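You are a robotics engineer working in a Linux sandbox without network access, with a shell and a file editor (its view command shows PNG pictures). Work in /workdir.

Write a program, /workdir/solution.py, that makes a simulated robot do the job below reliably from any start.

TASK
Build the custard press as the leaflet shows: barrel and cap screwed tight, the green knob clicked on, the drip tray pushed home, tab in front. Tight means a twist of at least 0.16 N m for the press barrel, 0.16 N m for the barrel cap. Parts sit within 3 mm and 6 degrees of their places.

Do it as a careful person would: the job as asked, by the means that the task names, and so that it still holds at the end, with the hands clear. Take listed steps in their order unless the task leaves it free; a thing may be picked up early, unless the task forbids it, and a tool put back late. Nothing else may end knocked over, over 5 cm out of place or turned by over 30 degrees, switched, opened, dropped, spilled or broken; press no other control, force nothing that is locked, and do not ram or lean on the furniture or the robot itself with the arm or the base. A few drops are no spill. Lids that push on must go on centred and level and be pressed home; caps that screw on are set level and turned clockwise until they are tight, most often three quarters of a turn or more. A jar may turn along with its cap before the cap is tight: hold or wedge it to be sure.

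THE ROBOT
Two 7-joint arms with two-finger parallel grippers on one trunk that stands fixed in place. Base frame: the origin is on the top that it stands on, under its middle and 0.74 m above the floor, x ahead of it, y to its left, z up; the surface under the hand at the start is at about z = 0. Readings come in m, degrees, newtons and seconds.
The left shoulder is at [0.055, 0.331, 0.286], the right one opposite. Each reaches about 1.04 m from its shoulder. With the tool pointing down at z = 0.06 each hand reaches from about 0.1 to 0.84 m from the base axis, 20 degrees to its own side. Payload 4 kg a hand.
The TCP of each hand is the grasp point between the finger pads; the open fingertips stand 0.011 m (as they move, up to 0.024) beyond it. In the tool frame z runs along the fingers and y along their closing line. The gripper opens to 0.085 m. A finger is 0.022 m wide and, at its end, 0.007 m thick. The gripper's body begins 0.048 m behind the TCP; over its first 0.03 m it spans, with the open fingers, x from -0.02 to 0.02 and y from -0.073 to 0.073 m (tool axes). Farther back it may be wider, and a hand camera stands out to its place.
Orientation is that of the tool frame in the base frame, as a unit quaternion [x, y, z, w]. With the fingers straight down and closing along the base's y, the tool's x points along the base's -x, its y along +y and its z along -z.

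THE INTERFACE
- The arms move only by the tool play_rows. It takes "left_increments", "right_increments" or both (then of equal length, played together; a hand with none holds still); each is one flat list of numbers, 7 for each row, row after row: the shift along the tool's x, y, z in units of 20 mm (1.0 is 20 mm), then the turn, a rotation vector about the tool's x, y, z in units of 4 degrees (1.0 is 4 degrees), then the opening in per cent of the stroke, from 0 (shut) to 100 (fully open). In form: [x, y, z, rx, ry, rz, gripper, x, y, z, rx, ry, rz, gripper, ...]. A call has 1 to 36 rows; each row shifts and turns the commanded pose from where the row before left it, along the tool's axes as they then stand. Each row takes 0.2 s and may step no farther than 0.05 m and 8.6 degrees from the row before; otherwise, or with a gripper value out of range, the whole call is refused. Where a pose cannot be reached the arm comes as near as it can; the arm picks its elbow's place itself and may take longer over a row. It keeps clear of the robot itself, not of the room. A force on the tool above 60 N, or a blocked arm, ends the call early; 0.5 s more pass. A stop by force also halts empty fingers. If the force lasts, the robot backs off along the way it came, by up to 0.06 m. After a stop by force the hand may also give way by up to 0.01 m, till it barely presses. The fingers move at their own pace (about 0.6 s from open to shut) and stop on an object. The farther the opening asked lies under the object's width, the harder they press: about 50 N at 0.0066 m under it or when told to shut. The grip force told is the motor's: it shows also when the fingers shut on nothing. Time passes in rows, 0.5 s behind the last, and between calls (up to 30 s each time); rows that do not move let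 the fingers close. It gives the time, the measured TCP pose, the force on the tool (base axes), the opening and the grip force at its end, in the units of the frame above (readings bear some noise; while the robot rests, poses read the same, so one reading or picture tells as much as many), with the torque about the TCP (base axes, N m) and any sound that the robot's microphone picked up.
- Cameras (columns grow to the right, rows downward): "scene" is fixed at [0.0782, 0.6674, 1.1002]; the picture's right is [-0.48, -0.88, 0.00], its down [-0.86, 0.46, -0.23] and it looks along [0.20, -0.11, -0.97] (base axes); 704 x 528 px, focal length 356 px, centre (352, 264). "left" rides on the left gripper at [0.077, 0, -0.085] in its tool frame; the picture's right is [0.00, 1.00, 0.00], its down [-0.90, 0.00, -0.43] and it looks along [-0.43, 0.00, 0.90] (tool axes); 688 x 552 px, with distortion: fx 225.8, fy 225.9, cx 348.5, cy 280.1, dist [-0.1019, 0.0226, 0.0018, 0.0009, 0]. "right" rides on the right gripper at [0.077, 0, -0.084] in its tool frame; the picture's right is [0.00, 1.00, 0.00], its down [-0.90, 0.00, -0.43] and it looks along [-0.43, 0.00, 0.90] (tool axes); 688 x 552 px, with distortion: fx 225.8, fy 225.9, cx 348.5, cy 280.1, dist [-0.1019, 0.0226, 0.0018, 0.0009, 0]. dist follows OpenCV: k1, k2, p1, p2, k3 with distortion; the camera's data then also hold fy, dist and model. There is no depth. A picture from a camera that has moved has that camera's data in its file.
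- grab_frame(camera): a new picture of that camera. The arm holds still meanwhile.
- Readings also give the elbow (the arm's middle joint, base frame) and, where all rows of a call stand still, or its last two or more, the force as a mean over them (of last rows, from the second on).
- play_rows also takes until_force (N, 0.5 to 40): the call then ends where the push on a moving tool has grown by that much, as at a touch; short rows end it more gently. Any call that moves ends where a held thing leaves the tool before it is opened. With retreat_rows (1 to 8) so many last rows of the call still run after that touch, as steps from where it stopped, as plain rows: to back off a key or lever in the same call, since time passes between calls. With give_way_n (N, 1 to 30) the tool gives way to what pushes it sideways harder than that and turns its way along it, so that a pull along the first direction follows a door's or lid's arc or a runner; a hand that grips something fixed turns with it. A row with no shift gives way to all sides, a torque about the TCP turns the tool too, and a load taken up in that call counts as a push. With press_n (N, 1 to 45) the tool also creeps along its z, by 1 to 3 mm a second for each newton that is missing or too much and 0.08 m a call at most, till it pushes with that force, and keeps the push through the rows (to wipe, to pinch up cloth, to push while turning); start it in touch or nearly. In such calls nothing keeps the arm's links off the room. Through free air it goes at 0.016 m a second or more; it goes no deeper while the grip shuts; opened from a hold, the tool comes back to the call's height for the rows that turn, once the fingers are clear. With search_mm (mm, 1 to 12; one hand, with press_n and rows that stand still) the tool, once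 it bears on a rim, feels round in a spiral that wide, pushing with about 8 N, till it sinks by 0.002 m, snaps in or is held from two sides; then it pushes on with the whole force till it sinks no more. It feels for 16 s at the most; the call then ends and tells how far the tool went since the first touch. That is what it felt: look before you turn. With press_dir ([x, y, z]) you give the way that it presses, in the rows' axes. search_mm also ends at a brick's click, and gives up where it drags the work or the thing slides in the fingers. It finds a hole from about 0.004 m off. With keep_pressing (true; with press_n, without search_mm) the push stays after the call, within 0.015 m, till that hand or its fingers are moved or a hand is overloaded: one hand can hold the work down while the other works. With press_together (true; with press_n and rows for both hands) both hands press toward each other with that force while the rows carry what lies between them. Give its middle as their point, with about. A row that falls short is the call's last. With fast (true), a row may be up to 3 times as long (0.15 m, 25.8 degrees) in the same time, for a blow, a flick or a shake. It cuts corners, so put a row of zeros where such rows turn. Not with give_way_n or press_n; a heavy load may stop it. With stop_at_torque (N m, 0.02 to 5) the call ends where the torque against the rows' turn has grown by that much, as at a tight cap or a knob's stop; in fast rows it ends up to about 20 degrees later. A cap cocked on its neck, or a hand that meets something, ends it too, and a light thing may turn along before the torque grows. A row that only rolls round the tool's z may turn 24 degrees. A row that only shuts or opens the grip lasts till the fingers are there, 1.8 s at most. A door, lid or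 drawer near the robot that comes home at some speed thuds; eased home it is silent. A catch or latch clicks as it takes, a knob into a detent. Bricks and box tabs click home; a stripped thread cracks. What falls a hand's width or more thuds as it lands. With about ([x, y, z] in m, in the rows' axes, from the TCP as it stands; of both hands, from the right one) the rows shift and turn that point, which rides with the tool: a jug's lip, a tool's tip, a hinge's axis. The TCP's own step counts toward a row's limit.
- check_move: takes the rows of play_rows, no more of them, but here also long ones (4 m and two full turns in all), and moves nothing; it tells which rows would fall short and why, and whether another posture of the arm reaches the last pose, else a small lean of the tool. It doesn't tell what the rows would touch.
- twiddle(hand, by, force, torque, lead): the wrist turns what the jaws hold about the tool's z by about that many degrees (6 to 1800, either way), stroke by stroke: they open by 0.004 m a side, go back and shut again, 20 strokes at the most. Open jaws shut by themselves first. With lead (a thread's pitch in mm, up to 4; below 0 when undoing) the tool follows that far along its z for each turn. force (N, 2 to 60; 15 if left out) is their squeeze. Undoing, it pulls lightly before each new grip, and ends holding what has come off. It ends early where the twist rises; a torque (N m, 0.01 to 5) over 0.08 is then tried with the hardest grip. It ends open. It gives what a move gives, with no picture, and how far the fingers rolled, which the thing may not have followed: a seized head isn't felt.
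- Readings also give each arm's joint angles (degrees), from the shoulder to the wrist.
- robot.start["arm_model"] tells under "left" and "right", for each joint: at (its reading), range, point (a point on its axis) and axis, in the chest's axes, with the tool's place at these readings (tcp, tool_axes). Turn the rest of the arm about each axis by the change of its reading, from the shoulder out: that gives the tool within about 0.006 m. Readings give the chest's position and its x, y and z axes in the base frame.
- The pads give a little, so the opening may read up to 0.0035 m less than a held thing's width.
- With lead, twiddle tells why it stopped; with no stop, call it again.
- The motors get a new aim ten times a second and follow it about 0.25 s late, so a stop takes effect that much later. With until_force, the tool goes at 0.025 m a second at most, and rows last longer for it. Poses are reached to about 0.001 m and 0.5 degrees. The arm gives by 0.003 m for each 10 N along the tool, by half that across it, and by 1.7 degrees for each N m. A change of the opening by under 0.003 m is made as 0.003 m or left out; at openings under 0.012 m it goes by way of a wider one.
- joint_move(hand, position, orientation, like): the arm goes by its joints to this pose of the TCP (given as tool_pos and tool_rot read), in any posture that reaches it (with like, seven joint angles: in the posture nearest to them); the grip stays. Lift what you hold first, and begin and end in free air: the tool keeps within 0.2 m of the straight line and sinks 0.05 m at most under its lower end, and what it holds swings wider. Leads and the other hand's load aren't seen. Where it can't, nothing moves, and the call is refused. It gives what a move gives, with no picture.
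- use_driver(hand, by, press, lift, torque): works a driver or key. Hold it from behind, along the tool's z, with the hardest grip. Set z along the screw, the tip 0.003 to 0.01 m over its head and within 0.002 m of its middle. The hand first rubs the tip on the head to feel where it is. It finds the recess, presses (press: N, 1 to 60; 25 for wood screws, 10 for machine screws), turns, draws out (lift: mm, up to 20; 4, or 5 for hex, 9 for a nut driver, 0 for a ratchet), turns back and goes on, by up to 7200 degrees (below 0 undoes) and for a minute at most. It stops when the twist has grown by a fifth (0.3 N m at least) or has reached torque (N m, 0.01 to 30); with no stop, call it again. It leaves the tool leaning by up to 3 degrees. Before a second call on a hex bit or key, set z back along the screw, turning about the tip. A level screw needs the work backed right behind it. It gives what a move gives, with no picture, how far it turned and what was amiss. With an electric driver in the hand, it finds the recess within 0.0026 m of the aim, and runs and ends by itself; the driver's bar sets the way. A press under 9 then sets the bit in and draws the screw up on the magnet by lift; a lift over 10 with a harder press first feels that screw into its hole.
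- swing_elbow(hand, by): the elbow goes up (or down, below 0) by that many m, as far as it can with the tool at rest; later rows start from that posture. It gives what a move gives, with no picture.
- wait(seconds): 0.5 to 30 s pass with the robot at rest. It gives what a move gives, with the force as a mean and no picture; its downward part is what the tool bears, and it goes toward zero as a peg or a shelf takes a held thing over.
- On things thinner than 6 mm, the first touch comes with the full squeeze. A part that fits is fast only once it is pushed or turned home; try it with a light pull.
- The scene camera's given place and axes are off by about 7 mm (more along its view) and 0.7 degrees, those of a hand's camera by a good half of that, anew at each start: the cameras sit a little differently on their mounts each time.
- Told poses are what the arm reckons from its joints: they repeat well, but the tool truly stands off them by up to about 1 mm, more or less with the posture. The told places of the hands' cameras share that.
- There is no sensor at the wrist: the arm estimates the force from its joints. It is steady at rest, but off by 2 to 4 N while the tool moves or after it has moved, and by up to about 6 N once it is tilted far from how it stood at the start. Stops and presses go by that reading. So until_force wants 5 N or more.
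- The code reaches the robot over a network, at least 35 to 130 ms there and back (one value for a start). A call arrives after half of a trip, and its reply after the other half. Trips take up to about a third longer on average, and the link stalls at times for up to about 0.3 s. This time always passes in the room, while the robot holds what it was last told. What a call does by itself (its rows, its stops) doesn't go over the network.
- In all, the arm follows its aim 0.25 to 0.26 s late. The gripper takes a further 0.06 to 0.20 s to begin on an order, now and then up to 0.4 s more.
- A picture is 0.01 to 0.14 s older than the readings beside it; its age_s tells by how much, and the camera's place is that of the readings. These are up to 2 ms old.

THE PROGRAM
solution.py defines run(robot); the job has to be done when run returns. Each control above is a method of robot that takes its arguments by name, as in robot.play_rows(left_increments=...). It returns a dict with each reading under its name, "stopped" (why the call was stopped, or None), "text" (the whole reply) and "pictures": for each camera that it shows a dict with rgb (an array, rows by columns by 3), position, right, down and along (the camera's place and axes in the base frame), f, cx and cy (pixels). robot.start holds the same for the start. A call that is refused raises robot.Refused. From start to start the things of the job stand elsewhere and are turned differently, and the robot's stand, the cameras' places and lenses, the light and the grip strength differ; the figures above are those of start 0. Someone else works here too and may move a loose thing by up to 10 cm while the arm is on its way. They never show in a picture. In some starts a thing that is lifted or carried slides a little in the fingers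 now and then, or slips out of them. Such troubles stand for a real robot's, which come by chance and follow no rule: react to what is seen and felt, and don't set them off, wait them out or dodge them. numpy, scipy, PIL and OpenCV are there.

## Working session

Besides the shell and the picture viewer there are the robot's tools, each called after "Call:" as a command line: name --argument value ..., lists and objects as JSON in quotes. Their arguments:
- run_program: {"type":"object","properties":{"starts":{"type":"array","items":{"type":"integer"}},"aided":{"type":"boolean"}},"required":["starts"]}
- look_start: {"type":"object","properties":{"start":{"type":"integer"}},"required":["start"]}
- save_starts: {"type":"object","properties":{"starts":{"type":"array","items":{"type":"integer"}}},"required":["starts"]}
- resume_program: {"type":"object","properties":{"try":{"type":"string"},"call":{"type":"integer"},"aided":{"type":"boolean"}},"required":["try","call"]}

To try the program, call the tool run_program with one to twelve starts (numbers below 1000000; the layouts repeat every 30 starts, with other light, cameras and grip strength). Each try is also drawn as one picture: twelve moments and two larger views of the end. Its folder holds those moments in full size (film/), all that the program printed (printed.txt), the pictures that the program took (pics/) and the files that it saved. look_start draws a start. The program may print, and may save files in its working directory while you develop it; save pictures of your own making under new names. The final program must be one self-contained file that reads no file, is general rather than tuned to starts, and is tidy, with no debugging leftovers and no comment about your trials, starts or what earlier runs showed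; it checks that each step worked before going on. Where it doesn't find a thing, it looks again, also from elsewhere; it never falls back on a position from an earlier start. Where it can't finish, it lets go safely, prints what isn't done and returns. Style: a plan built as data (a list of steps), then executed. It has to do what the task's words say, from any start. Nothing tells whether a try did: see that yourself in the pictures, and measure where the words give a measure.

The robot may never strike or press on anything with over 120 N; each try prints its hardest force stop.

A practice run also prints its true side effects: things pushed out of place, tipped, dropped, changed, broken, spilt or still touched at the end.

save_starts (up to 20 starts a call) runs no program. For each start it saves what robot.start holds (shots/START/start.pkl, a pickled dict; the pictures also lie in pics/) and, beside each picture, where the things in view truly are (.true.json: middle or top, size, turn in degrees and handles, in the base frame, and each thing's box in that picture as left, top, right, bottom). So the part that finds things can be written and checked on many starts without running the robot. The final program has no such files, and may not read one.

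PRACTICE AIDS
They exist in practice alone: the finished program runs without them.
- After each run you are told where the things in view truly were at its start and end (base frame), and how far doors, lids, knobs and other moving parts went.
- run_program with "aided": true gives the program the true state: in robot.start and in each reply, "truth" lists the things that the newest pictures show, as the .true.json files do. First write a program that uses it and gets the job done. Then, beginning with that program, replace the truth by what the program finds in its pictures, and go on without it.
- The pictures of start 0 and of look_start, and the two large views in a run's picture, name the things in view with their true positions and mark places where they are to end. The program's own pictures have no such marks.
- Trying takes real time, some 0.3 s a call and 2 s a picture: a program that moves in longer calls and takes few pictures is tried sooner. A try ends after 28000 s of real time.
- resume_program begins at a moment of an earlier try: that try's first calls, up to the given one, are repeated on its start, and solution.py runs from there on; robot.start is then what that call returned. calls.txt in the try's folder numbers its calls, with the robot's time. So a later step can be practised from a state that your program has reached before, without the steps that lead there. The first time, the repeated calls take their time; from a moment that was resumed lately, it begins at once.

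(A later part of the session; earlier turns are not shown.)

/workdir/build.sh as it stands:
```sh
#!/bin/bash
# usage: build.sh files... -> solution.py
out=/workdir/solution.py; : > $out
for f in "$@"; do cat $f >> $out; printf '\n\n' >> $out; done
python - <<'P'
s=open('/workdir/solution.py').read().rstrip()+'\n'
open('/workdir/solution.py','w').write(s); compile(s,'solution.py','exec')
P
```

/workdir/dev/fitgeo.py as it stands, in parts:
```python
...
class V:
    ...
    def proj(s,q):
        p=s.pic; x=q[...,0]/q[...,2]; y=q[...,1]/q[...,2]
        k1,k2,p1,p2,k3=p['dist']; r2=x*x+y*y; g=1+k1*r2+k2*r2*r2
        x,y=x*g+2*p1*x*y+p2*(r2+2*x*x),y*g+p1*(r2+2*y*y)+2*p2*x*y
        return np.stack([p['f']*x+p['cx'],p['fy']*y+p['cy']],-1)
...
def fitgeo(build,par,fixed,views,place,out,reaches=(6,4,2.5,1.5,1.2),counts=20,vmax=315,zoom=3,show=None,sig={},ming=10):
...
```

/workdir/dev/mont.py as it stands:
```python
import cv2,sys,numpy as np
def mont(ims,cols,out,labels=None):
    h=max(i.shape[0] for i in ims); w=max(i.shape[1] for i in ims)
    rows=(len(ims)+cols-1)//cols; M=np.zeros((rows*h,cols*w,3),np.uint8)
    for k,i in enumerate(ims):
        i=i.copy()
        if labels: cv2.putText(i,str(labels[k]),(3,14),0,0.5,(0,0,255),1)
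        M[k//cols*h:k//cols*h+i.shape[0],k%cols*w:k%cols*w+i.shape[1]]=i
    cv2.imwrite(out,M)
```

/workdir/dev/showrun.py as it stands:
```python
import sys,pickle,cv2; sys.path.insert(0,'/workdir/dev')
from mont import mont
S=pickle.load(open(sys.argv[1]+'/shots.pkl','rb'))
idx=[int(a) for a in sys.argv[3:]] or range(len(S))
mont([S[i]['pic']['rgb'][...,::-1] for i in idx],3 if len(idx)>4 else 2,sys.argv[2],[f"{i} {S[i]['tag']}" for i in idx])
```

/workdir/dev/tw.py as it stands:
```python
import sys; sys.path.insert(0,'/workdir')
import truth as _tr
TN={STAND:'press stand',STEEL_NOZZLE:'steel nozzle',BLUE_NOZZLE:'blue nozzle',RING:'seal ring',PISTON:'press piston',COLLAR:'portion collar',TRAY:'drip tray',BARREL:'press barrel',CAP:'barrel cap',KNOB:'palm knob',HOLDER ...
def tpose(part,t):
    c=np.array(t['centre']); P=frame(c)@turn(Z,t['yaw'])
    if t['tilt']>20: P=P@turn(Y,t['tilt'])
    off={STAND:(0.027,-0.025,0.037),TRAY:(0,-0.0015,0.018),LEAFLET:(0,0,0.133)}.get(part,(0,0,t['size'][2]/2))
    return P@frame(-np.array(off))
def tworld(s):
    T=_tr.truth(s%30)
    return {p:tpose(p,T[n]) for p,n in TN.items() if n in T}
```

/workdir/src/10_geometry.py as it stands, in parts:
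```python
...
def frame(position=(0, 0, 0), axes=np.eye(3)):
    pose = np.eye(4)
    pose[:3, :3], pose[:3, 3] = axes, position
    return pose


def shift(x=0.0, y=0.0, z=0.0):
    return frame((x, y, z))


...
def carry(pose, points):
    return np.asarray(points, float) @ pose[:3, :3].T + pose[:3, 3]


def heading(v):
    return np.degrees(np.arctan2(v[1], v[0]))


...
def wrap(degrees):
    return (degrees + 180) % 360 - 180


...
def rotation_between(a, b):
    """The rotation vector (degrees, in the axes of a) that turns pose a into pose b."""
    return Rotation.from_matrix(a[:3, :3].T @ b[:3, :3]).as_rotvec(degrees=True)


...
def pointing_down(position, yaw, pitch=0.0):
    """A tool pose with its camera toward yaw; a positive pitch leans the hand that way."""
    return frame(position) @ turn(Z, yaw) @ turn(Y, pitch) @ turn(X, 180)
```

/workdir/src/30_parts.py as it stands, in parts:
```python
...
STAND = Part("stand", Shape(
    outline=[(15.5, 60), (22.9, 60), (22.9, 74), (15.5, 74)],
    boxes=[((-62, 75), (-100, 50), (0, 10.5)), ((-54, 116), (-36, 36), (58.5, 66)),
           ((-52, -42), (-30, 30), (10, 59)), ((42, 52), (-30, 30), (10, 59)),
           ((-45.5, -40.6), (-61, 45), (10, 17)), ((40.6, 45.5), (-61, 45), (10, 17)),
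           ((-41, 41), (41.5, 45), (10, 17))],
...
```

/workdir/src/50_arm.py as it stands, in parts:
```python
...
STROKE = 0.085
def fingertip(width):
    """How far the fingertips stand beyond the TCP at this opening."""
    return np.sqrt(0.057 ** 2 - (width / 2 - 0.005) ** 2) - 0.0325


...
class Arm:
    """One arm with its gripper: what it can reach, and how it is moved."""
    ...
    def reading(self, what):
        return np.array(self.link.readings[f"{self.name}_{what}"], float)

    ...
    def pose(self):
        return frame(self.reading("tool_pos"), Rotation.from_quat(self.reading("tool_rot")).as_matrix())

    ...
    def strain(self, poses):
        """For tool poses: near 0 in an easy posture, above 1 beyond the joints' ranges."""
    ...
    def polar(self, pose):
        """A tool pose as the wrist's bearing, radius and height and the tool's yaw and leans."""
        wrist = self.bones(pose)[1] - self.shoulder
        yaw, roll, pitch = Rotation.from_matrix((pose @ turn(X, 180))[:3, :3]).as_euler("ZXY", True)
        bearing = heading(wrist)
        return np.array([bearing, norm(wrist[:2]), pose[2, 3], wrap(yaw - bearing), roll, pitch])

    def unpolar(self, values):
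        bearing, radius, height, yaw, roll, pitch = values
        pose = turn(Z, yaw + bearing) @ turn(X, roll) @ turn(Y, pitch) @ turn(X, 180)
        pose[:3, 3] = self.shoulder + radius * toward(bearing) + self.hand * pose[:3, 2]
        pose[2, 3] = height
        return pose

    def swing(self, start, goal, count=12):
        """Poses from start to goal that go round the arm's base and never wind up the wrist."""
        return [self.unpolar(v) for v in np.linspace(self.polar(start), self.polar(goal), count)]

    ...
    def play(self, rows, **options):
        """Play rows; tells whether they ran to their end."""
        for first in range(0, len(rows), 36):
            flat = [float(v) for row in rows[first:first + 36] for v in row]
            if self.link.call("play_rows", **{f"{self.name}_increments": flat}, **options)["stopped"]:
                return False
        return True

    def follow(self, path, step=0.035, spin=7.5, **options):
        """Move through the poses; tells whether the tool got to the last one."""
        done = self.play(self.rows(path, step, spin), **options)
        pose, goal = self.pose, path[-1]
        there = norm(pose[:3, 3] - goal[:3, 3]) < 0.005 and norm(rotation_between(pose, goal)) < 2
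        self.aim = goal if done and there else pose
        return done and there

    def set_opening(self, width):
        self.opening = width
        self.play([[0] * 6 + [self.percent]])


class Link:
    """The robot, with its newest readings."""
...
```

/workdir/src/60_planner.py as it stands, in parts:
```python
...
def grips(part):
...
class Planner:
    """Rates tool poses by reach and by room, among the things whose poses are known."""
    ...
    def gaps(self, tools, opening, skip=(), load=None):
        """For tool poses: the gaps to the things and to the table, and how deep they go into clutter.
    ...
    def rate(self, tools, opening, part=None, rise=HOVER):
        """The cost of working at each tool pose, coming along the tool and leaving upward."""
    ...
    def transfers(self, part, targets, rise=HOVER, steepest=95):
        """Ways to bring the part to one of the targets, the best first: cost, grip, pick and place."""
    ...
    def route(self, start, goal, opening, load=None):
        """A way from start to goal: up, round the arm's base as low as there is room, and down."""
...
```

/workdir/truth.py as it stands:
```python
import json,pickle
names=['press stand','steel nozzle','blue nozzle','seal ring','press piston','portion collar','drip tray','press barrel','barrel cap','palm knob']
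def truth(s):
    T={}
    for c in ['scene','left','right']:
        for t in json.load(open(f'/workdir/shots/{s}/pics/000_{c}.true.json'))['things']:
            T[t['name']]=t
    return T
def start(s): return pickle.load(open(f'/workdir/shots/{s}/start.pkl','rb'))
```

```bash
cd /workdir && cat > dev/p2.py <<'E'
import time
for f in ('10_geometry','20_shape','30_parts','50_arm','60_planner'): exec(open(f'/workdir/src/{f}.py').read())
exec(open('/workdir/dev/tw.py').read())
class R: start=_tr.start(3)
L=Arm(Link(R),'left')
for s in (1,6,7,8,9,10,11,14,18,20,26,27,29):
    W=tworld(s); P=Planner(L,W); T=W[STAND]@shift(0,-.025,.0115); res={}
    for g in grips(TRAY):
        yaw=round(heading(g.pose[:3,1])+90)%360; 
        a=P.rate((W[TRAY]@g.pose)[None],g.opening,TRAY)[0]; b=P.rate((T@g.pose)[None],g.width+.008,TRAY)[0]
        p=round(L.polar(g.pose)[5]) if abs(g.pose[2,2])>0.2 else 99
        r=res.setdefault(yaw,(set(),set()))
        if np.isfinite(a): r[0].add(p)
        if np.isfinite(b): r[1].add(p)
    f=lambda x:f'{min(x)}..{max(x)}' if x else '-'
    tab=carry(W[TRAY],(0,-.0425,0))-L.shoulder; tb=carry(T,(0,-.0425,0))-L.shoulder
    print(s,'r %.2f rel %d -> r %.2f rel %d'%(norm(tab[:2]),wrap(heading(W[TRAY][:3,0])-heading(tab)),norm(tb[:2]),wrap(heading(T[:3,0])-heading(tb))),' | '.join(f'{y}: {f(a)} / {f(b)}' for y,(a,b) in res.items()))
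E
python dev/p2.py
```

```text
1 r 0.14 rel -93 -> r 0.19 rel -32 0: - / 15..25 | 90: 25..55 / 15..15 | 180: - / - | 270: - / -
6 r 0.18 rel -50 -> r 0.27 rel 141 0: 25..25 / -5..5 | 90: 15..45 / -15..5 | 180: - / -5..25 | 270: - / -5..45
7 r 0.12 rel -44 -> r 0.24 rel -93 0: 35..55 / -25..25 | 90: 35..35 / 0..15 | 180: - / -25..25 | 270: - / -
8 r 0.13 rel -89 -> r 0.28 rel -141 0: 45..45 / -5..5 | 90: - / -5..15 | 180: 45..55 / -5..25 | 270: - / -15..5
9 r 0.14 rel -81 -> r 0.46 rel 61 0: - / -25..25 | 90: 25..55 / 0..15 | 180: 45..45 / -25..25 | 270: - / -15..15
10 r 0.09 rel -44 -> r 0.37 rel 163 0: - / 15..15 | 90: 35..35 / -35..15 | 180: - / -15..25 | 270: - / -15..45
11 r 0.16 rel -46 -> r 0.40 rel 44 0: - / -25..25 | 90: 25..35 / -15..15 | 180: - / -15..25 | 270: - / -15..55
14 r 0.16 rel -110 -> r 0.27 rel 134 0: - / -5..5 | 90: 25..55 / -5..5 | 180: - / -5..25 | 270: - / -5..55
18 r 0.14 rel -150 -> r 0.32 rel -132 0: - / -15..15 | 90: 35..45 / -15..15 | 180: 25..55 / -15..25 | 270: - / -5..15
20 r 0.11 rel -63 -> r 0.40 rel 103 0: 35..45 / -25..25 | 90: 35..35 / - | 180: - / -25..25 | 270: - / -15..15
26 r 0.14 rel -103 -> r 0.30 rel -7 0: - / -5..25 | 90: 25..55 / -35..15 | 180: 35..45 / - | 270: - / -15..55
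27 r 0.12 rel -163 -> r 0.27 rel -120 0: - / -15..5 | 90: 45..45 / -5..15 | 180: 25..55 / -5..25 | 270: 55..55 / 0..5
29 r 0.21 rel -85 -> r 0.25 rel 71 0: - / 0..25 | 90: 15..55 / - | 180: 35..35 / -25..0 | 270: - / 0..55
```

```bash
cd /workdir && cat > dev/m0.py <<'E'
import os,re,time,pickle
np.set_printoptions(precision=2,suppress=True,linewidth=160)
class M:
    def __init__(s,robot):
        s.link=Link(robot); s.L,s.R=Arm(s.link,'left'),Arm(s.link,'right'); s.f=open('log.txt','w',buffering=1)
        s.start=int(re.search(r'start(\d+)',os.getcwd()).group(1)); s.W=tworld(s.start); s.P=Planner(s.L,s.W); s.shots=[]; s.n=0
        call=s.link.call
        def counted(*a,**k): s.n+=1; return call(*a,**k)
        s.link.call=counted
    def log(s,*a): print(f'[{s.n}] %.0f'%s.link.readings['time'],*a,file=s.f)
    def st(s,tag,ref=None):
        r=s.link.readings; L=s.L
        p=(inv(s.W[STAND])@L.pose@(inv(ref) if ref is not None else np.eye(4)))
        extra={k:v for k,v in s.last.items() if not k.startswith(('left_','right_','chest')) and k not in('time','text','pictures','truth')} if hasattr(s,'last') else ''
        t=[l for l in r['text'].split('\n') if not l.startswith(('left_','right_','chest','time'))]
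        s.log(tag,'pos',p[:3,3]*1000,'tilt',p[:2,2]*57.3,'F',L.reading('ft_force'),'M',L.reading('moment'),'w %.1f'%(L.width*1000),r['left_grasp_force'],t)
    def snap(s,tag):
        r=s.link.call('grab_frame',camera='left'); s.shots.append(dict(cam='left',tag=tag,pic=dict(r['pictures']['left']),truth=r.get('truth'),state={k:v for k,v in s.link.readings.items() if k not in('pictures','text')}))
        pickle.dump(s.shots,open('shots.pkl','wb'))
        if r.get('truth'):
            tr=r['truth']; tr=tr['things'] if isinstance(tr,dict) else tr; T={t['name']:t for t in tr}
            S=tpose(STAND,T['press stand']) if 'press stand' in T else s.W[STAND]
            for p,n in TN.items():
                if n in T and p is not LEAFLET:
                    q=(inv(S if p is not STAND else s.W[STAND])@tpose(p,T[n]))
                    if norm(q[:2,3])<0.12: s.log('   true',n,q[:3,3]*1000,'yaw %.0f'%heading(q[:3,0]),'tilt',T[n]['tilt'])
    def park(s):
        R=s.R; a=R.unpolar([45,0.19,0.5,-60,0,0]); R.opening=0.0
        R.follow([shift(z=0.1)@R.aim]+R.swing(shift(z=0.1)@R.aim,a)+R.swing(a,R.unpolar([145,0.19,0.5,-90,0,0]))); s.log('park',R.reading('joint angles'),R.pose[:3,3])
    def go(s,goal,load=None):
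        ok=s.L.follow(s.P.route(s.L.aim,goal,s.L.opening if not load else s.L.width,load))
        if not ok: s.log('go failed',s.link.readings['stopped'],(s.L.pose-goal)[:3,3])
    def settle(s,goal,n=3):
        L=s.L
        for i in range(n):
            err=inv(L.pose)@goal; s.log('   err',err[:3,3]*1000,rotation_between(L.pose,goal))
            if norm(err[:3,3])<0.0002: break
            L.follow([L.aim@err],step=0.005)
    def pick(s,part,way,squeeze=0.0):
        _,g,pick,place=way; L=s.L; L.opening=g.opening
        s.go(pick@shift(z=-HOVER)); L.follow([pick],step=0.015); s.settle(pick,2); L.set_opening(squeeze)
        held=inv(L.pose)@s.W[part]; held=inv(g.pose)@frame(); s.st('picked '+part.name); L.follow([shift(z=0.05)@L.aim],step=0.02); return held
E
cat > dev/m1.py <<'E'
def run(robot):
    m=M(robot); L,W,P=m.L,m.W,m.P; m.park(); S=W[STAND]
    # tray
    T=S@shift(0,-.025,.0115); way=P.transfers(TRAY,[T])[0]; held=m.pick(TRAY,way); g=way[1].pose
    m.log('grip',way[1].width,g[:3,2])
    m.go(S@shift(0,-.08,.05)@g,(TRAY,held)); L.follow([S@shift(0,-.08,.025)@g,S@shift(0,-.06,.016)@g],step=0.01); m.settle(S@shift(0,-.06,.016)@g); m.snap('tray in front')
    L.follow([shift(z=-.0045)@L.aim],step=0.002,until_force=6); m.st('tray down',g)
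    L.follow([frame(S[:3,1]*.035)@L.aim],step=0.004,until_force=6); m.st('tray in',g)
    L.set_opening(way[1].width+.008); L.follow([L.aim@shift(z=-.05)]); m.snap('tray released'); L.opening=0
    pushes=np.array([S@pointing_down((0,-.044,.032),yaw,0)@shift(x=-.011*np.sin(np.radians(yaw)),z=-fingertip(0)) for yaw in (90,270)])
    c=[L.strain(p) for p in pushes]; p=pushes[int(np.argmin(c))]; back=frame(-S[:3,1]*.035)@p
    m.go(shift(z=.05)@back); L.follow([back],step=0.015); L.follow([frame(-S[:3,1]*.003)@p],step=0.004,until_force=6); m.st('pushed'); m.snap('pushed -3')
    L.follow([frame(S[:3,1]*.001)@p],step=0.001,until_force=6); m.st('pushed'); m.snap('pushed +1')
    L.follow([back,shift(z=.06)@back]); W[TRAY]=S@shift(z=.0105)
    for part,T,drop in ((STEEL_NOZZLE,S@shift(z=.049),.003),(BLUE_NOZZLE,S@shift(.086,0,.041),.003),(RING,S@shift(z=.082),.002)):
        way=P.transfers(part,[shift(z=drop+.002)@T])[0]; held=m.pick(part,way,0.0408 if part is RING else 0); g=way[1].pose; place=shift(z=-.002)@way[3]
        m.go(shift(z=.04)@place,(part,held)); m.snap(part.name+' above'); L.follow([shift(z=.012)@place],step=0.01); m.settle(shift(z=.012)@place)
        L.follow([shift(z=-.012)@L.aim],step=0.002,until_force=6); m.st('lowered',g)
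        L.set_opening(way[1].width+.012); L.follow([L.aim@shift(z=-.06)]); m.snap(part.name+' placed'); W[part]=T
    part=BARREL; T=S@shift(z=.07); way=P.transfers(part,[T],steepest=0)[0]; held=m.pick(part,way); g=way[1].pose; place=way[3]
    m.go(shift(z=.03)@place,(part,held)); m.settle(shift(z=.03)@place); m.snap('barrel above')
    L.follow([shift(z=-.035)@L.aim],step=0.0015,until_force=6); m.st('barrel lowered',g); m.snap('barrel lowered')
    L.play([[0]*7]*5,press_n=8,search_mm=4); L.aim=L.pose; m.st('searched',g); m.snap('barrel searched')
    m.link.call('twiddle',hand='left',by=720,force=30,torque=0.25,lead=3); L.aim=L.pose; m.st('twiddled',g); m.snap('twiddled')
    m.log(m.link.readings['text'])
E
./build.sh src/{10,20,30,50,60}*.py dev/tw.py dev/m0.py dev/m1.py
```

```text
(no output)
```

Call:
run_program --starts '[12,13]' --aided true

```text
start 12: the program ran to its end; ended at 194 s after 86 calls; force stops 0; side effects: none; picture: runs/010_start12/film.png
truly, at the start (base frame, m): press stand middle [0.231, 0.592, 0.037], turned -180.0 degrees; steel nozzle middle [0.114, 0.798, 0.018], turned -127.0 degrees; blue nozzle middle [0.423, 0.784, 0.018], turned -44.0 degrees; seal ring middle [0.213, 0.855, 0.046], turned 90.0 degrees; press piston middle [0.457, 0.285, 0.062], turned 89.0 degrees; portion collar middle [0.144, 0.453, 0.01], turned 119.0 degrees; drip tray middle [0.326, 0.444, 0.018], turned -95.0 degrees; press barrel middle [0.325, 0.32, 0.048], turned 85.0 degrees; barrel cap middle [0.336, 0.735, 0.009], turned 82.0 degrees; palm knob middle [0.428, 0.862, 0.016], turned 89.0 degrees; lifting knob middle [0.32, 0.08, 0.018], turned 90.0 degrees; brown egg middle [0.314, -0.016, 0.036], turned 90.0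 degrees; long sleeve middle [0.255, 0.06, 0.03], turned 90.0 degrees; brown egg middle [0.314, -0.084, 0.036], turned 90.0 degrees; brown egg middle [0.246, -0.016, 0.036], turned 90.0 degrees; short sleeve middle [0.255, 0.123, 0.015], turned 90.0 degrees
truly, at the end (base frame, m): press stand middle [0.232, 0.591, 0.037], turned 179.0 degrees; steel nozzle middle [0.259, 0.566, 0.067], turned -172.0 degrees; blue nozzle middle [0.172, 0.568, 0.059], turned -42.0 degrees; seal ring middle [0.212, 0.855, 0.046], turned 90.0 degrees; press piston middle [0.457, 0.285, 0.062], turned 89.0 degrees; portion collar middle [0.144, 0.453, 0.01], turned 119.0 degrees; drip tray middle [0.259, 0.573, 0.03], turned 179.0 degrees; press barrel middle [0.259, 0.566, 0.116], turned 105.0 degrees; barrel cap middle [0.336, 0.735, 0.009], turned 82.0 degrees; palm knob middle [0.428, 0.862, 0.016], turned 89.0 degrees; custard press leaflet middle [0.574, 0.598, 0.133], turned -90.0 degrees; nozzle holder middle [0.213, 0.855, 0.023], turned -90.0 degrees
truly, parts that move: pink snack box right inner wall turns from 90 (shut) to 0 (open) degrees: 0 at the start, 0 to 0 on the way, 0 at the end; pink snack box right wall top turns from 90 (shut) to 0 (open) degrees: 0 at the start, 0 to 0 on the way, 0 at the end

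start 13: the program ran to its end; ended at 216 s after 90 calls; force stops 0; side effects: none; picture: runs/010_start13/film.png
truly, at the start (base frame, m): press stand middle [0.368, 0.185, 0.037], turned -129.0 degrees; steel nozzle middle [0.365, 0.491, 0.018], turned 32.0 degrees; blue nozzle middle [0.249, 0.332, 0.018], turned -56.0 degrees; seal ring middle [0.472, 0.433, 0.046], turned 48.0 degrees; press piston middle [0.196, 0.242, 0.062], turned 156.0 degrees; portion collar middle [0.145, -0.058, 0.01], turned 76.0 degrees; drip tray middle [0.271, 0.026, 0.018], turned -138.0 degrees; press barrel middle [0.157, 0.067, 0.048], turned 60.0 degrees; barrel cap middle [0.543, 0.229, 0.009], turned 113.0 degrees; palm knob middle [0.612, 0.371, 0.016], turned 29.0 degrees; custard press leaflet middle [0.564, -0.006, 0.133], turned -141.0 degrees; nozzle holder middle [0.472, 0.433, 0.023], turned -132.0 degrees; fried spring roll middle [0.591, 0.668, 0.012], turned -51.0 degrees; small cracker sandwich middle [0.672, 0.587, 0.011], turned -130.0 degrees; custard pot middle [0.739, 0.52, 0.015], turned -135.0 degrees; pink snack box right inner wall middle [0.709, 0.705, 0.001], turned to 0.0 degrees (shut 90.0, open 0.0)
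truly, at the end (base frame, m): press stand middle [0.368, 0.185, 0.037], turned -129.0 degrees; steel nozzle middle [0.405, 0.19, 0.067], turned -8.0 degrees; blue nozzle middle [0.351, 0.123, 0.059], turned 172.0 degrees; seal ring middle [0.471, 0.433, 0.046], turned 48.0 degrees; press piston middle [0.196, 0.242, 0.062], turned 156.0 degrees; portion collar middle [0.145, -0.058, 0.01], turned 76.0 degrees; drip tray middle [0.4, 0.195, 0.03], turned -129.0 degrees; press barrel middle [0.405, 0.191, 0.116], turned 112.0 degrees; barrel cap middle [0.543, 0.229, 0.009], turned 113.0 degrees; palm knob middle [0.612, 0.371, 0.016], turned 29.0 degrees; custard press leaflet middle [0.564, -0.006, 0.133], turned -141.0 degrees; nozzle holder middle [0.472, 0.433, 0.023], turned -132.0 degrees
truly, parts that move: pink snack box right inner wall turns from 90 (shut) to 0 (open) degrees: 0 at the start, 0 to 0 on the way, 0 at the end; pink snack box right wall top turns from 90 (shut) to 0 (open) degrees: 0 at the start, 0 to 0 on the way, 0 at the end
```

```bash
cd /workdir; cut -c1-420 runs/010_start13/log.txt; echo; grep -v "true\|err" runs/010_start12/log.txt | cut -c1-330 | head -32
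```

```text
[2] 9 park [ 71.2 -22.  -36.   82.  -14.2 115.3 -56.1] [-0.1  -0.22  0.5 ]
[4] 18    err [ 0.25 -0.53 -0.53] [ 0.09  0.21 -0.01]
[5] 19    err [-0.99  0.1   0.78] [ 0.05  0.1  -0.01]
[7] 22 picked drip tray pos [204.65 -40.83  44.3 ] tilt [-0.26  0.52] F [-1.2  0.   0.7] M [-0.17 -0.17  0.09] w 31.9 43.6 ["left joints allow a turn about the tool's z of: [260.0, -240.0]"]
[8] 23 grip 0.031 [ 0. -0. -1.]
[10] 28    err [-0.05 -0.8  -0.63] [0.08 0.22 0.21]
[11] 29    err [-0.2  -0.03  0.28] [-0.07  0.15  0.21]
[12] 30    err [ 0.    0.06 -0.12] [ 0.14 -0.29 -0.26]
[13] 30    true press stand [ 0. -0.  0.] yaw 0 tilt 0
[13] 30    true drip tray [  0.38 -60.52  16.  ] yaw -1 tilt 1
[14] 31 tray down pos [  0.15 -59.68  12.09] tilt [-0.14 -0.29] F [-1.4  0.4  0.2] M [-0.31 -0.08  0.11] w 31.9 42.9 ["left joints allow a turn about the tool's z of: [230.0, -280.0]"]
[15] 33 tray in pos [  0.34 -25.09  11.89] tilt [-0.14 -0.29] F [-1.  -0.7  0.4] M [ 0.03 -0.02  0.11] w 31.9 42.8 ["left joints allow a turn about the tool's z of: [230.0, -270.0]"]
[18] 36    true press stand [ 0. -0.  0.] yaw 0 tilt 0
[18] 36    true drip tray [  0.49 -25.69  12.  ] yaw -1 tilt 0
[21] 41 pushed pos [  0.64 -59.98  56.2 ] tilt [-0.1 -0.4] F [-2.5  3.6  1.2] M [-0.38 -0.09  0.22] w 0.0 33.4 ["left joints allow a turn about the tool's z of: [230.0, -270.0]"]
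[22] 41    true press stand [ 0. -0.  0.] yaw 0 tilt 0
[22] 41    true drip tray [-0.91 -4.92 12.  ] yaw 0 tilt 0
[23] 43 pushed pos [  0.78 -60.    56.  ] tilt [ 0.15 -0.43] F [-1.1  1.2  0. ] M [-0.28 -0.1   0.16] w 0.0 34.2 ["left joints allow a turn about the tool's z of: [230.0, -270.0]", "stopped in row 4 (left hand): the force on the tool changed by as much as was asked; the commanded pose now lies on the row's line, as far along as the tool got"]
[24] 43    true press stand [ 0. -0.  0.] yaw 0 tilt 0
[24] 43    true drip tray [-0.91 -4.92 12.  ] yaw 0 tilt 0
[27] 50    err [-1.14  0.72 -0.93] [-0.32 -0.47 -0.24]
[28] 50    err [-0.04  0.63  0.48] [-0.35  0.1  -0.24]
[30] 53 picked steel nozzle pos [-208.46 -220.31   46.7 ] tilt [ 0.24 -0.09] F [-0.5 -0.4  0.8] M [-0.1  -0.07  0.02] w 46.4 42.5 ["left joints allow a turn about the tool's z of: [150.0, -340.0]"]
[33] 58    true press stand [ 0. -0.  0.] yaw 0 tilt 0
[33] 58    true steel nozzle [ 0.46 -0.17 93.  ] yaw 119 tilt 1
[33] 58    true drip tray [-0.91 -4.92 12.  ] yaw 0 tilt 0
[34] 60    err [-0.03 -0.53  0.99] [-0.53 -0.24 -0.12]
[35] 60    err [-0.53  0.16 -0.11] [-0.04  0.25 -0.12]
[36] 61    err [-0.56  0.07 -0.11] [-0.04  0.25 -0.12]
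[38] 64 lowered pos [ 0.11 -0.16 52.29] tilt [-0.36 -0.02] F [ 0.4 -0.1 -0.2] M [-0.22  0.15  0.22] w 46.4 43.0 ["left joints allow a turn about the tool's z of: [160.0, -330.0]"]
[41] 66    true press stand [ 0. -0.  0.] yaw 0 tilt 0
[41] 66    true steel nozzle [-0.17  0.61 49.  ] yaw 121 tilt 0
[41] 66    true drip tray [-0.91 -4.92 12.  ] yaw 0 tilt 0
[43] 72    err [ 0.16 -0.2  -1.27] [ 0.24 -0.5  -0.45]
[44] 73    err [-0.16 -0.35  0.26] [-0.03 -0.28  0.17]
[46] 76 picked blue nozzle pos [ -15.7  -206.01   49.  ] tilt [ 10.28 -10.93] F [-1.  -0.9  0.1] M [ 0.03  0.09 -0.01] w 46.4 43.1 ["left joints allow a turn about the tool's z of: [280.0, -270.0]"]
[49] 82    true press stand [ 0. -0.  0.] yaw 0 tilt 0
[49] 82    true steel nozzle [-0.17  0.61 49.  ] yaw 121 tilt 0
[49] 82    true blue nozzle [86.51  0.03 84.  ] yaw -60 tilt 0
[49] 82    true drip tray [-0.91 -4.92 12.  ] yaw 0 tilt 0
[50] 84    err [-0.57 -0.27  0.27] [-0.41  0.22 -0.19]
[51] 85    err [ 0.49  0.13 -0.01] [-0.12 -0.3   0.13]
[52] 86    err [-0.6  -0.41  0.08] [0.05 0.42 0.16]
[54] 88 lowered pos [86.1   0.54 43.71] tilt [-0.09  0.32] F [-0.3  1.4  1. ] M [-0.34 -0.04  0.11] w 46.4 42.5 ["left joints allow a turn about the tool's z of: [160.0, -330.0]"]
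[57] 91    true press stand [ 0. -0.  0.] yaw 0 tilt 0
[57] 91    true steel nozzle [-0.17  0.61 49.  ] yaw 121 tilt 0
[57] 91    true blue nozzle [85.88  0.81 41.  ] yaw -59 tilt 0
[57] 91    true drip tray [-0.91 -4.92 12.  ] yaw 0 tilt 0
[59] 99    err [ 0.16 -0.42  0.22] [ 0.61 -0.23 -0.2 ]
[60] 100    err [-0.04 -0.5   0.52] [-0.   -0.    0.31]
[62] 102 picked seal ring pos [-231.51 -100.64   65.9 ] tilt [0. 0.] F [-0.6  0.2 -0.3] M [-0.12  0.02  0.16] w 42.2 1.0 ["left joints allow a turn about the tool's z of: [270.0, -200.0]"]
[65] 108    true press stand [ 0. -0.  0.] yaw 0 tilt 0
[65] 108    true steel nozzle [-0.17  0.61 49.  ] yaw 121 tilt 0
[65] 108    true blue nozzle [85.88  0.81 41.  ] yaw -59 tilt 0
[65] 108    true drip tray [-0.91 -4.92 12.  ] yaw 0 tilt 0
[66] 110    err [-0.28 -0.66  0.52] [-0.53 -0.24  0.04]
[67] 111    err [ 0.36 -0.04  0.82] [-0.13  0.19  0.04]
[68] 112    err [ 0.23  0.21 -0.38] [-0.13  0.19  0.04]
[70] 114 lowered pos [ 0.4   0.03 84.12] tilt [-0.33  0.09] F [-0.4  0.   0.5] M [-0.11 -0.15  0.1 ] w 41.0 0.1 ["left joints allow a turn about the tool's z of: [160.0, -330.0]"]
[73] 116    true press stand [ 0. -0.  0.] yaw 0 tilt 0
[73] 116    true steel nozzle [-0.17  0.61 49.  ] yaw 121 tilt 0
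[73] 116    true blue nozzle [85.88  0.81 41.  ] yaw -59 tilt 0
[73] 116    true drip tray [-0.91 -4.92 12.  ] yaw 0 tilt 0
[75] 121    err [ 0.01 -0.64 -1.34] [-0.17  0.32  0.04]
[76] 122    err [0.12 0.26 0.06] [-0.29  0.3   0.04]
[78] 124 picked barrel pos [ 251.51 -115.22   82.  ] tilt [ 0.1  -0.24] F [ 0.1  0.1 -0.1] M [-0.17  0.18  0.07] w 47.1 42.3 ["left joints allow a turn about the tool's z of: [160.0, -330.0]"]
[80] 129    err [ 0.03 -0.98  0.77] [-0.57  0.01 -0.28]
[81] 130    err [0.04 0.28 0.86] [0.09 0.07 0.2 ]
[82] 130    err [-0.05  0.31 -0.64] [0.09 0.07 0.2 ]
[84] 131    true press stand [ 0. -0.  0.] yaw 0 tilt 0
[84] 131    true steel nozzle [-0.17  0.61 49.  ] yaw 121 tilt 0
[84] 131    true blue nozzle [85.88  0.81 41.  ] yaw -59 tilt 0
[84] 131    true drip tray [-0.91 -4.92 12.  ] yaw 0 tilt 0
[84] 131    true press barrel [ 0.31 -1.58 99.5 ] yaw -120 tilt 0
[85] 136 barrel lowered pos [ 0.05 -0.15 73.56] tilt [-0.11  0.03] F [-1.2  0.5  1. ] M [-0.25  0.   -0.07] w 47.1 42.0 ["left joints allow a turn about the tool's z of: [160.0, -340.0]", "stopped in row 19 (left hand): the force on the tool changed by as much as was asked; the commanded pose now lies on the row's line, as far along as the tool got"]
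[86] 136    true press stand [ 0. -0.  0.] yaw 0 tilt 0
[86] 136    true steel nozzle [-0.17  0.61 49.  ] yaw 121 tilt 0
[86] 136    true blue nozzle [85.88  0.81 41.  ] yaw -59 tilt 0
[86] 136    true drip tray [-0.91 -4.92 12.  ] yaw 0 tilt 0
[86] 136    true press barrel [-0.95 -0.02 72.5 ] yaw -120 tilt 0
[87] 153 searched pos [-0.45  0.38 73.16] tilt [-0.02 -0.47] F [-3.   2.5  8.5] M [-0.19 -0.13 -0.03] w 46.7 41.2 ["left joints allow a turn about the tool's z of: [160.0, -340.0]", 'the left tool went since the first touch: [0.0, 0.0004, -0.0003]']
[88] 153    true press stand [ 0. -0.  0.] yaw 0 tilt 0
[88] 153    true steel nozzle [-0.17  0.61 49.  ] yaw 121 tilt 0
[88] 153    true blue nozzle [85.88  0.81 41.  ] yaw -59 tilt 0
[88] 153    true drip tray [-0.91 -4.92 12.  ] yaw 0 tilt 0
[88] 153    true press barrel [-0.95 -0.02 72.5 ] yaw -120 tilt 0
[89] 216 twiddled pos [-0.18  0.51 70.16] tilt [-0.24 -0.41] F [-1.1  0.7  0.6] M [-0.3  -0.17 -0.03] w 69.5 0.0 ['fingers rolled: 720.0', 'strokes: 6']
[90] 216    true press stand [ 0. -0.  0.] yaw 0 tilt 0
[90] 216    true steel nozzle [-0.17  0.61 49.  ] yaw 121 tilt 0
[90] 216    true blue nozzle [85.88  0.81 41.  ] yaw -59 tilt 0
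[90] 216    true drip tray [-0.91 -4.92 12.  ] yaw 0 tilt 0
[90] 216    true press barrel [-0.95 -0.02 68.5 ] yaw -119 tilt 0
[90] 216 taken

[2] 10 park [ 81.1 -19.4 -33.4  81.8 -11.5 114.2 -62.8] [-0.1  -0.22  0.5 ]
[6] 18 picked drip tray pos [-27.  118.7  44.5] tilt [ 0.11 -0.01] F [-0.9 -1.7 -1. ] M [ 0.28 -0.2   0.15] w 31.9 43.2 ["left joints allow a turn about the tool's z of: [360.0, -110.0]"]
[7] 20 grip 0.031 [-0.  0. -1.]
[14] 30 tray down pos [ -0.29 -59.9   12.18] tilt [-0.16 -0.  ] F [-1.2 -1.4 -1. ] M [ 0.19 -0.14 -0.08] w 31.9 43.7 ["left joints allow a turn about the tool's z of: [270.0, -210.0]"]
[15] 32 tray in pos [ -0.06 -25.06  12.02] tilt [-0.08  0.08] F [-1.7  1.1 -1.1] M [-0.13 -0.03 -0.09] w 31.9 43.7 ["left joints allow a turn about the tool's z of: [280.0, -210.0]"]
[21] 40 pushed pos [  0.1 -60.1  56.6] tilt [ 0.08 -0.08] F [-0.8  1.2 -1. ] M [-0.11  0.    0.02] w 0.0 33.6 ["left joints allow a turn about the tool's z of: [280.0, -210.0]", "stopped in row 9 (left hand): the force on the tool changed by as much as was asked; the commanded pose now lies on the row's line, as far along as the
[23] 42 pushed pos [  0.  -60.2  56.1] tilt [-0.   -0.16] F [-1.9  0.5 -1.8] M [ 0.07 -0.22  0.06] w 0.0 34.0 ["left joints allow a turn about the tool's z of: [280.0, -210.0]", "stopped in row 6 (left hand): the force on the tool changed by as much as was asked; the commanded pose now lies on the row's line, as far along as the
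[30] 52 picked steel nozzle pos [ 144.8 -231.2   46.9] tilt [-0.1  -0.13] F [ 0.  -0.5 -1.5] M [-0.09  0.13  0.15] w 46.7 43.1 ["left joints allow a turn about the tool's z of: [160.0, -300.0]"]
[38] 62 lowered pos [ 0.53  0.01 52.29] tilt [ 0.08 -0.14] F [-0.4 -0.8 -2.7] M [ 0.32 -0.04  0.26] w 46.7 44.1 ["left joints allow a turn about the tool's z of: [170.0, -330.0]"]
[45] 72 picked blue nozzle pos [-165.1 -216.9   46.3] tilt [-0.19  0.18] F [-0.2 -0.3 -1.2] M [ 0.03 -0.04  0.1 ] w 46.1 44.2 ["left joints allow a turn about the tool's z of: [130.0, -300.0]"]
[51] 81 lowered pos [85.71 -0.42 44.09] tilt [0.36 0.02] F [-1.1 -0.9  0.1] M [ 0.08 -0.14  0.16] w 46.1 43.8 ["left joints allow a turn about the tool's z of: [180.0, -360.0]"]
[59] 93 picked seal ring pos [  44.7 -288.3   66.7] tilt [ 0.32 -0.16] F [-0.4 -0.5 -2.3] M [-0.08 -0.09 -0.07] w 42.3 3.0 ["left joints allow a turn about the tool's z of: [230.0, -200.0]"]
[67] 104 lowered pos [-0.04 -0.27 83.42] tilt [-0.14 -0.08] F [-1.  -0.4 -0.7] M [-0.07 -0.02 -0.1 ] w 40.9 0.1 ["left joints allow a turn about the tool's z of: [170.0, -340.0]"]
[74] 114 picked barrel pos [-67.  247.   81.6] tilt [-0.26 -0.25] F [-1.7 -1.  -1.4] M [ 0.24 -0.18  0.01] w 47.3 43.6 ["left joints allow a turn about the tool's z of: [210.0, -310.0]"]
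[81] 125 barrel lowered pos [-1.41  0.06 73.26] tilt [0.5 0.1] F [-0.8 -0.3 -1.9] M [-0.03 -0.17 -0.16] w 47.3 43.2 ["left joints allow a turn about the tool's z of: [180.0, -260.0]", "stopped in row 20 (left hand): the force on the tool changed by as much as was asked; the commanded pose now lies on the row's line, as far along
[83] 131 searched pos [-2.11  1.16 73.16] tilt [0.5 0.1] F [ 0.2 -1.6  0.3] M [-0.15 -0.27 -0.04] w 47.3 43.0 ["left joints allow a turn about the tool's z of: [180.0, -260.0]", 'the left tool went since the first touch: [0.0006, -0.0011, 0.0]', 'stopped in row 5 (left hand): it sank and bears again, or is held from two sides; t
[85] 194 twiddled pos [-2.41  0.51 69.98] tilt [1.07 0.42] F [-1.1 -1.5 -0.3] M [ 0.01 -0.11  0.1 ] w 69.6 0.0 ['fingers rolled: 720.0', 'strokes: 6']
[86] 194 taken
```

```bash
cd /workdir && ls runs/010_start13/film; python -c "
import cv2; i=cv2.imread('runs/010_start13/film.png'); print(i.shape); h,w=i.shape[:2]; cv2.imwrite('v/a.png',i[int(h*0.55):])"; python dev/showrun.py runs/010_start13 v/b.png 0 2 8 10
```

```text
00_0s.png
01_17s.png
02_28s.png
03_39s.png
04_50s.png
05_63s.png
06_82s.png
07_97s.png
08_110s.png
09_123s.png
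10_153s.png
11_216s.png
(1000, 1280, 3)
```

View /workdir/v/a.png

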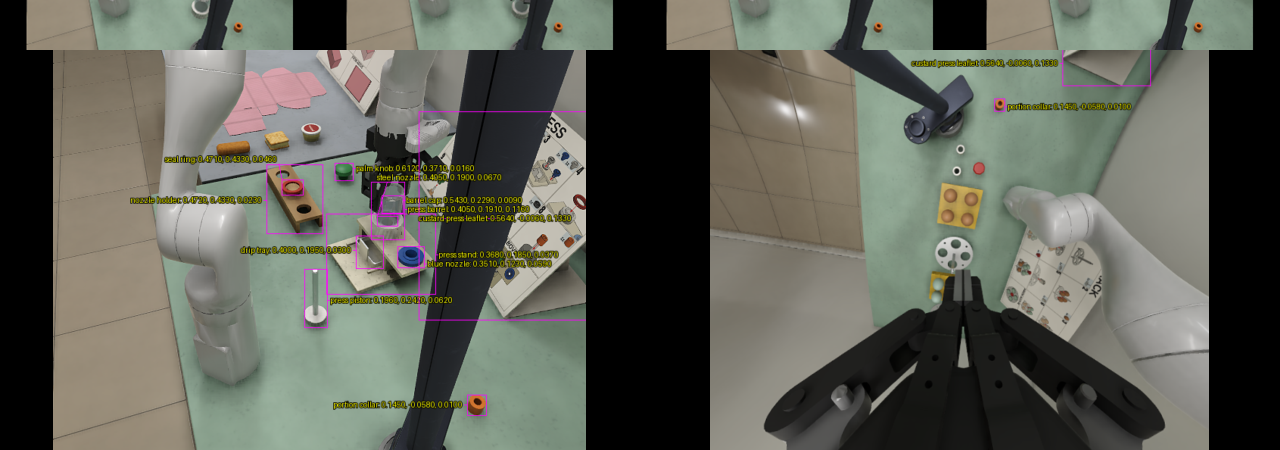

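View /workdir/v/b.png

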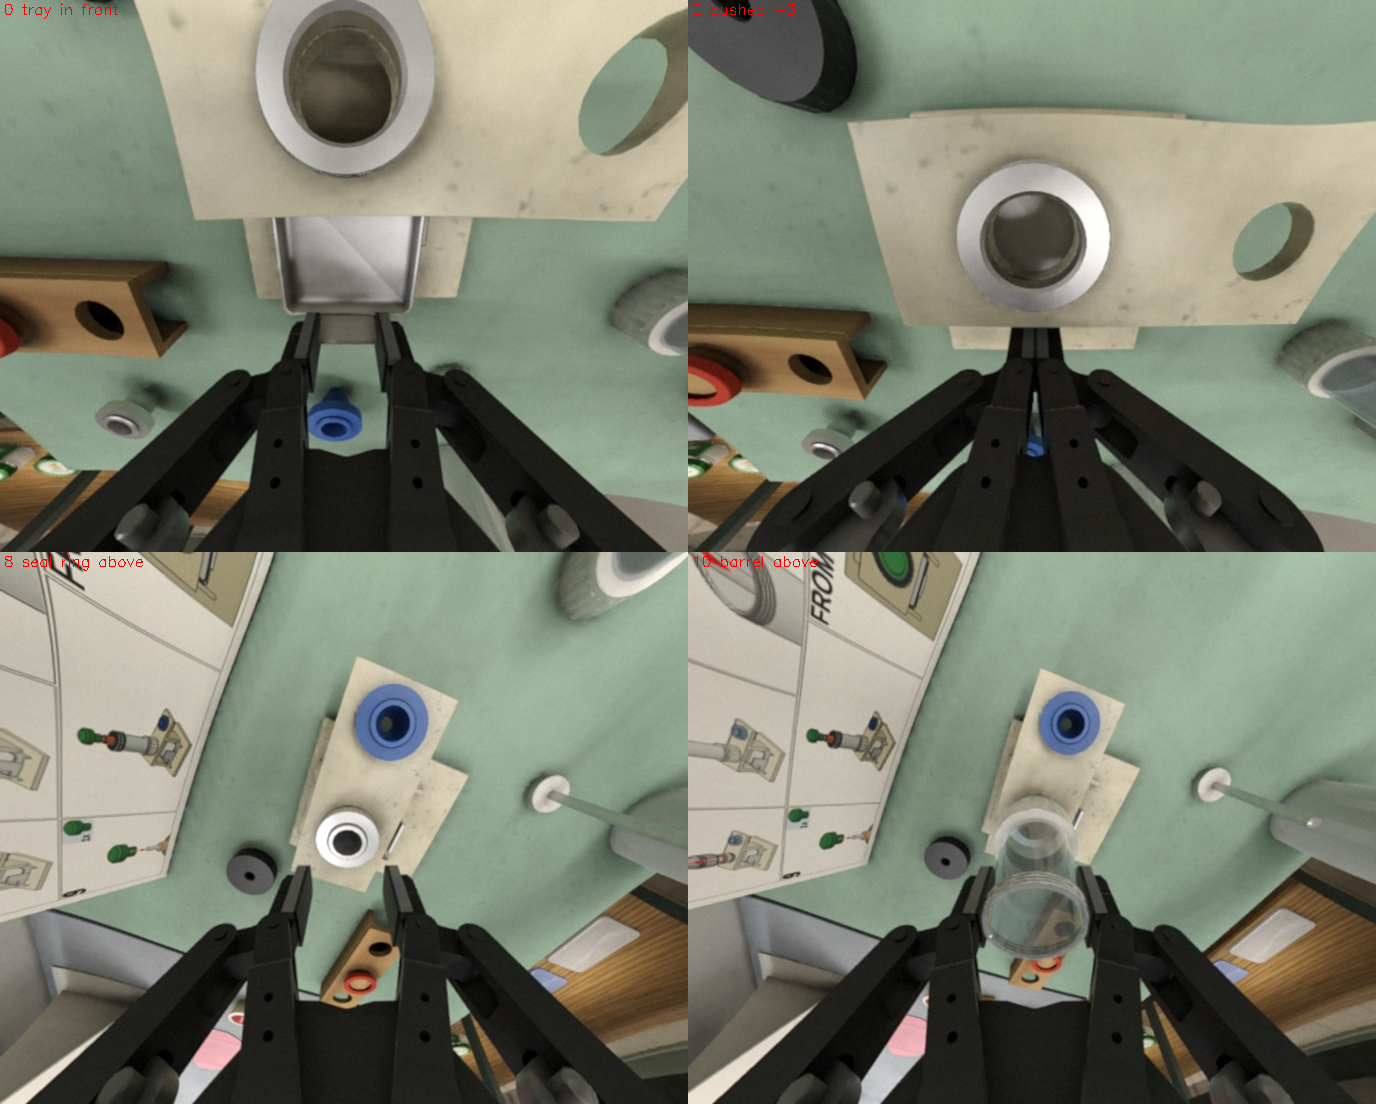

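```bash
cd /workdir && cat > dev/m2.py <<'E'
def lookat(c,az,pitch,dist):
    R=pointing_down((0,0,0),az,pitch); cam=np.array(c)-dist*(R[:3,:3]@[-0.3,0,0.954])
    R[:3,3]=cam-R[:3,:3]@[0.077,0,-0.085]; return R
def run(robot):
    m=M(robot); L,W,P=m.L,m.W,m.P; S=W[STAND]; L.opening=STROKE
    L.follow([shift(z=.08)@L.aim])
    c=carry(S,(0,0.035,0.017)); n=0
    for az in range(0,360,15):
      for pitch in (35,25):
        g=lookat(c,az,pitch,0.2); gap,h,_=P.gaps(g[None],STROKE)
        d=(inv(S)@g)[:3,0]
        if d[1]>0.4 and L.strain(g)<0.9 and gap[0]>0.015 and h[0]>0.02 and n<6:
            m.go(g); m.snap(f'back {az} {pitch}'); n+=1; break
E
sed -i 's/s.link=Link(robot);/robot.start.setdefault("arm_model",_tr.start(3)["arm_model"]); s.link=Link(robot);/' dev/m0.py
./build.sh src/{10,20,30,50,60}*.py dev/tw.py dev/m0.py dev/m2.py; sed -n 24,27p runs/010_start13/calls.txt
```

```text
24 43.2 s grab_frame
25 44.8 s play_rows
26 47.8 s play_rows
27 49.5 s play_rows
```

Call:
resume_program --try "010_start13" --call 25 --aided true

```text
start 13: the program ran to its end; ended at 60 s after 13 calls; force stops 0; side effects: none; picture: runs/011_start13/film.png
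truly, at the start (base frame, m): press stand middle [0.368, 0.185, 0.037], turned -129.0 degrees; steel nozzle middle [0.365, 0.491, 0.018], turned 32.0 degrees; blue nozzle middle [0.249, 0.332, 0.018], turned -56.0 degrees; seal ring middle [0.472, 0.433, 0.046], turned 48.0 degrees; press piston middle [0.196, 0.242, 0.062], turned 156.0 degrees; portion collar middle [0.145, -0.058, 0.01], turned 76.0 degrees; drip tray middle [0.271, 0.026, 0.018], turned -138.0 degrees; press barrel middle [0.157, 0.067, 0.048], turned 60.0 degrees; barrel cap middle [0.543, 0.229, 0.009], turned 113.0 degrees; palm knob middle [0.612, 0.371, 0.016], turned 29.0 degrees; custard press leaflet middle [0.564, -0.006, 0.133], turned -141.0 degrees; nozzle holder middle [0.472, 0.433, 0.023], turned -132.0 degrees; fried spring roll middle [0.591, 0.668, 0.012], turned -51.0 degrees; small cracker sandwich middle [0.672, 0.587, 0.011], turned -130.0 degrees; custard pot middle [0.739, 0.52, 0.015], turned -135.0 degrees; pink snack box right inner wall middle [0.709, 0.705, 0.001], turned to 0.0 degrees (shut 90.0, open 0.0)
truly, at the end (base frame, m): press stand middle [0.368, 0.185, 0.037], turned -129.0 degrees; steel nozzle middle [0.365, 0.491, 0.018], turned 32.0 degrees; blue nozzle middle [0.249, 0.332, 0.018], turned -56.0 degrees; seal ring middle [0.472, 0.433, 0.046], turned 48.0 degrees; press piston middle [0.196, 0.242, 0.062], turned 156.0 degrees; portion collar middle [0.145, -0.058, 0.01], turned 76.0 degrees; drip tray middle [0.4, 0.195, 0.03], turned -129.0 degrees; press barrel middle [0.157, 0.067, 0.048], turned 60.0 degrees; barrel cap middle [0.543, 0.229, 0.009], turned 113.0 degrees; palm knob middle [0.612, 0.371, 0.016], turned 29.0 degrees; custard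 press leaflet middle [0.564, -0.006, 0.133], turned -141.0 degrees; nozzle holder middle [0.472, 0.433, 0.023], turned -132.0 degrees
truly, parts that move: pink snack box right inner wall turns from 90 (shut) to 0 (open) degrees: 0 at the start, 0 to 0 on the way, 0 at the end; pink snack box right wall top turns from 90 (shut) to 0 (open) degrees: 0 at the start, 0 to 0 on the way, 0 at the end
```

```bash
cd /workdir && cat > dev/ov.py <<'E'
import pickle,sys; sys.path.insert(0,'/workdir/dev')
exec(open('/workdir/dev/fitgeo.py').read()); exec(open('/workdir/src/30_parts.py').read()); exec(open('/workdir/dev/tw.py').read())
S=pickle.load(open('runs/011_start13/shots.pkl','rb')); W=tworld(13); ims=[]
for sh in S[::2][:3]+S[-1:]:
    v=V(sh); T=inv(v.cam)@W[STAND]; c=v.proj(carry(T,(0,.035,.02))).astype(int); lo=np.maximum(c-[100,70],0)
    im=cv2.resize(sh['pic']['rgb'][lo[1]:lo[1]+140,lo[0]:lo[0]+200,::-1],None,fx=4,fy=4,interpolation=cv2.INTER_CUBIC)
    for p,col in (([(x,.036,.017) for x in (-.04,-.02,0,.02,.04)],(255,0,255)),([(x,.05,.0105) for x in (-.06,-.03,0,.03,.06)],(0,0,255))):
        for u in (v.proj(carry(T,p))-lo+.5)*4: cv2.circle(im,tuple(u.astype(int)),2,col,-1)
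    ims.append(im)
mont(ims,2,'v/a.png'); print([s['tag'] for s in S])
E
python dev/ov.py
```

```text
['back 0 35', 'back 15 35', 'back 270 35', 'back 285 25', 'back 300 25', 'back 315 25']
```

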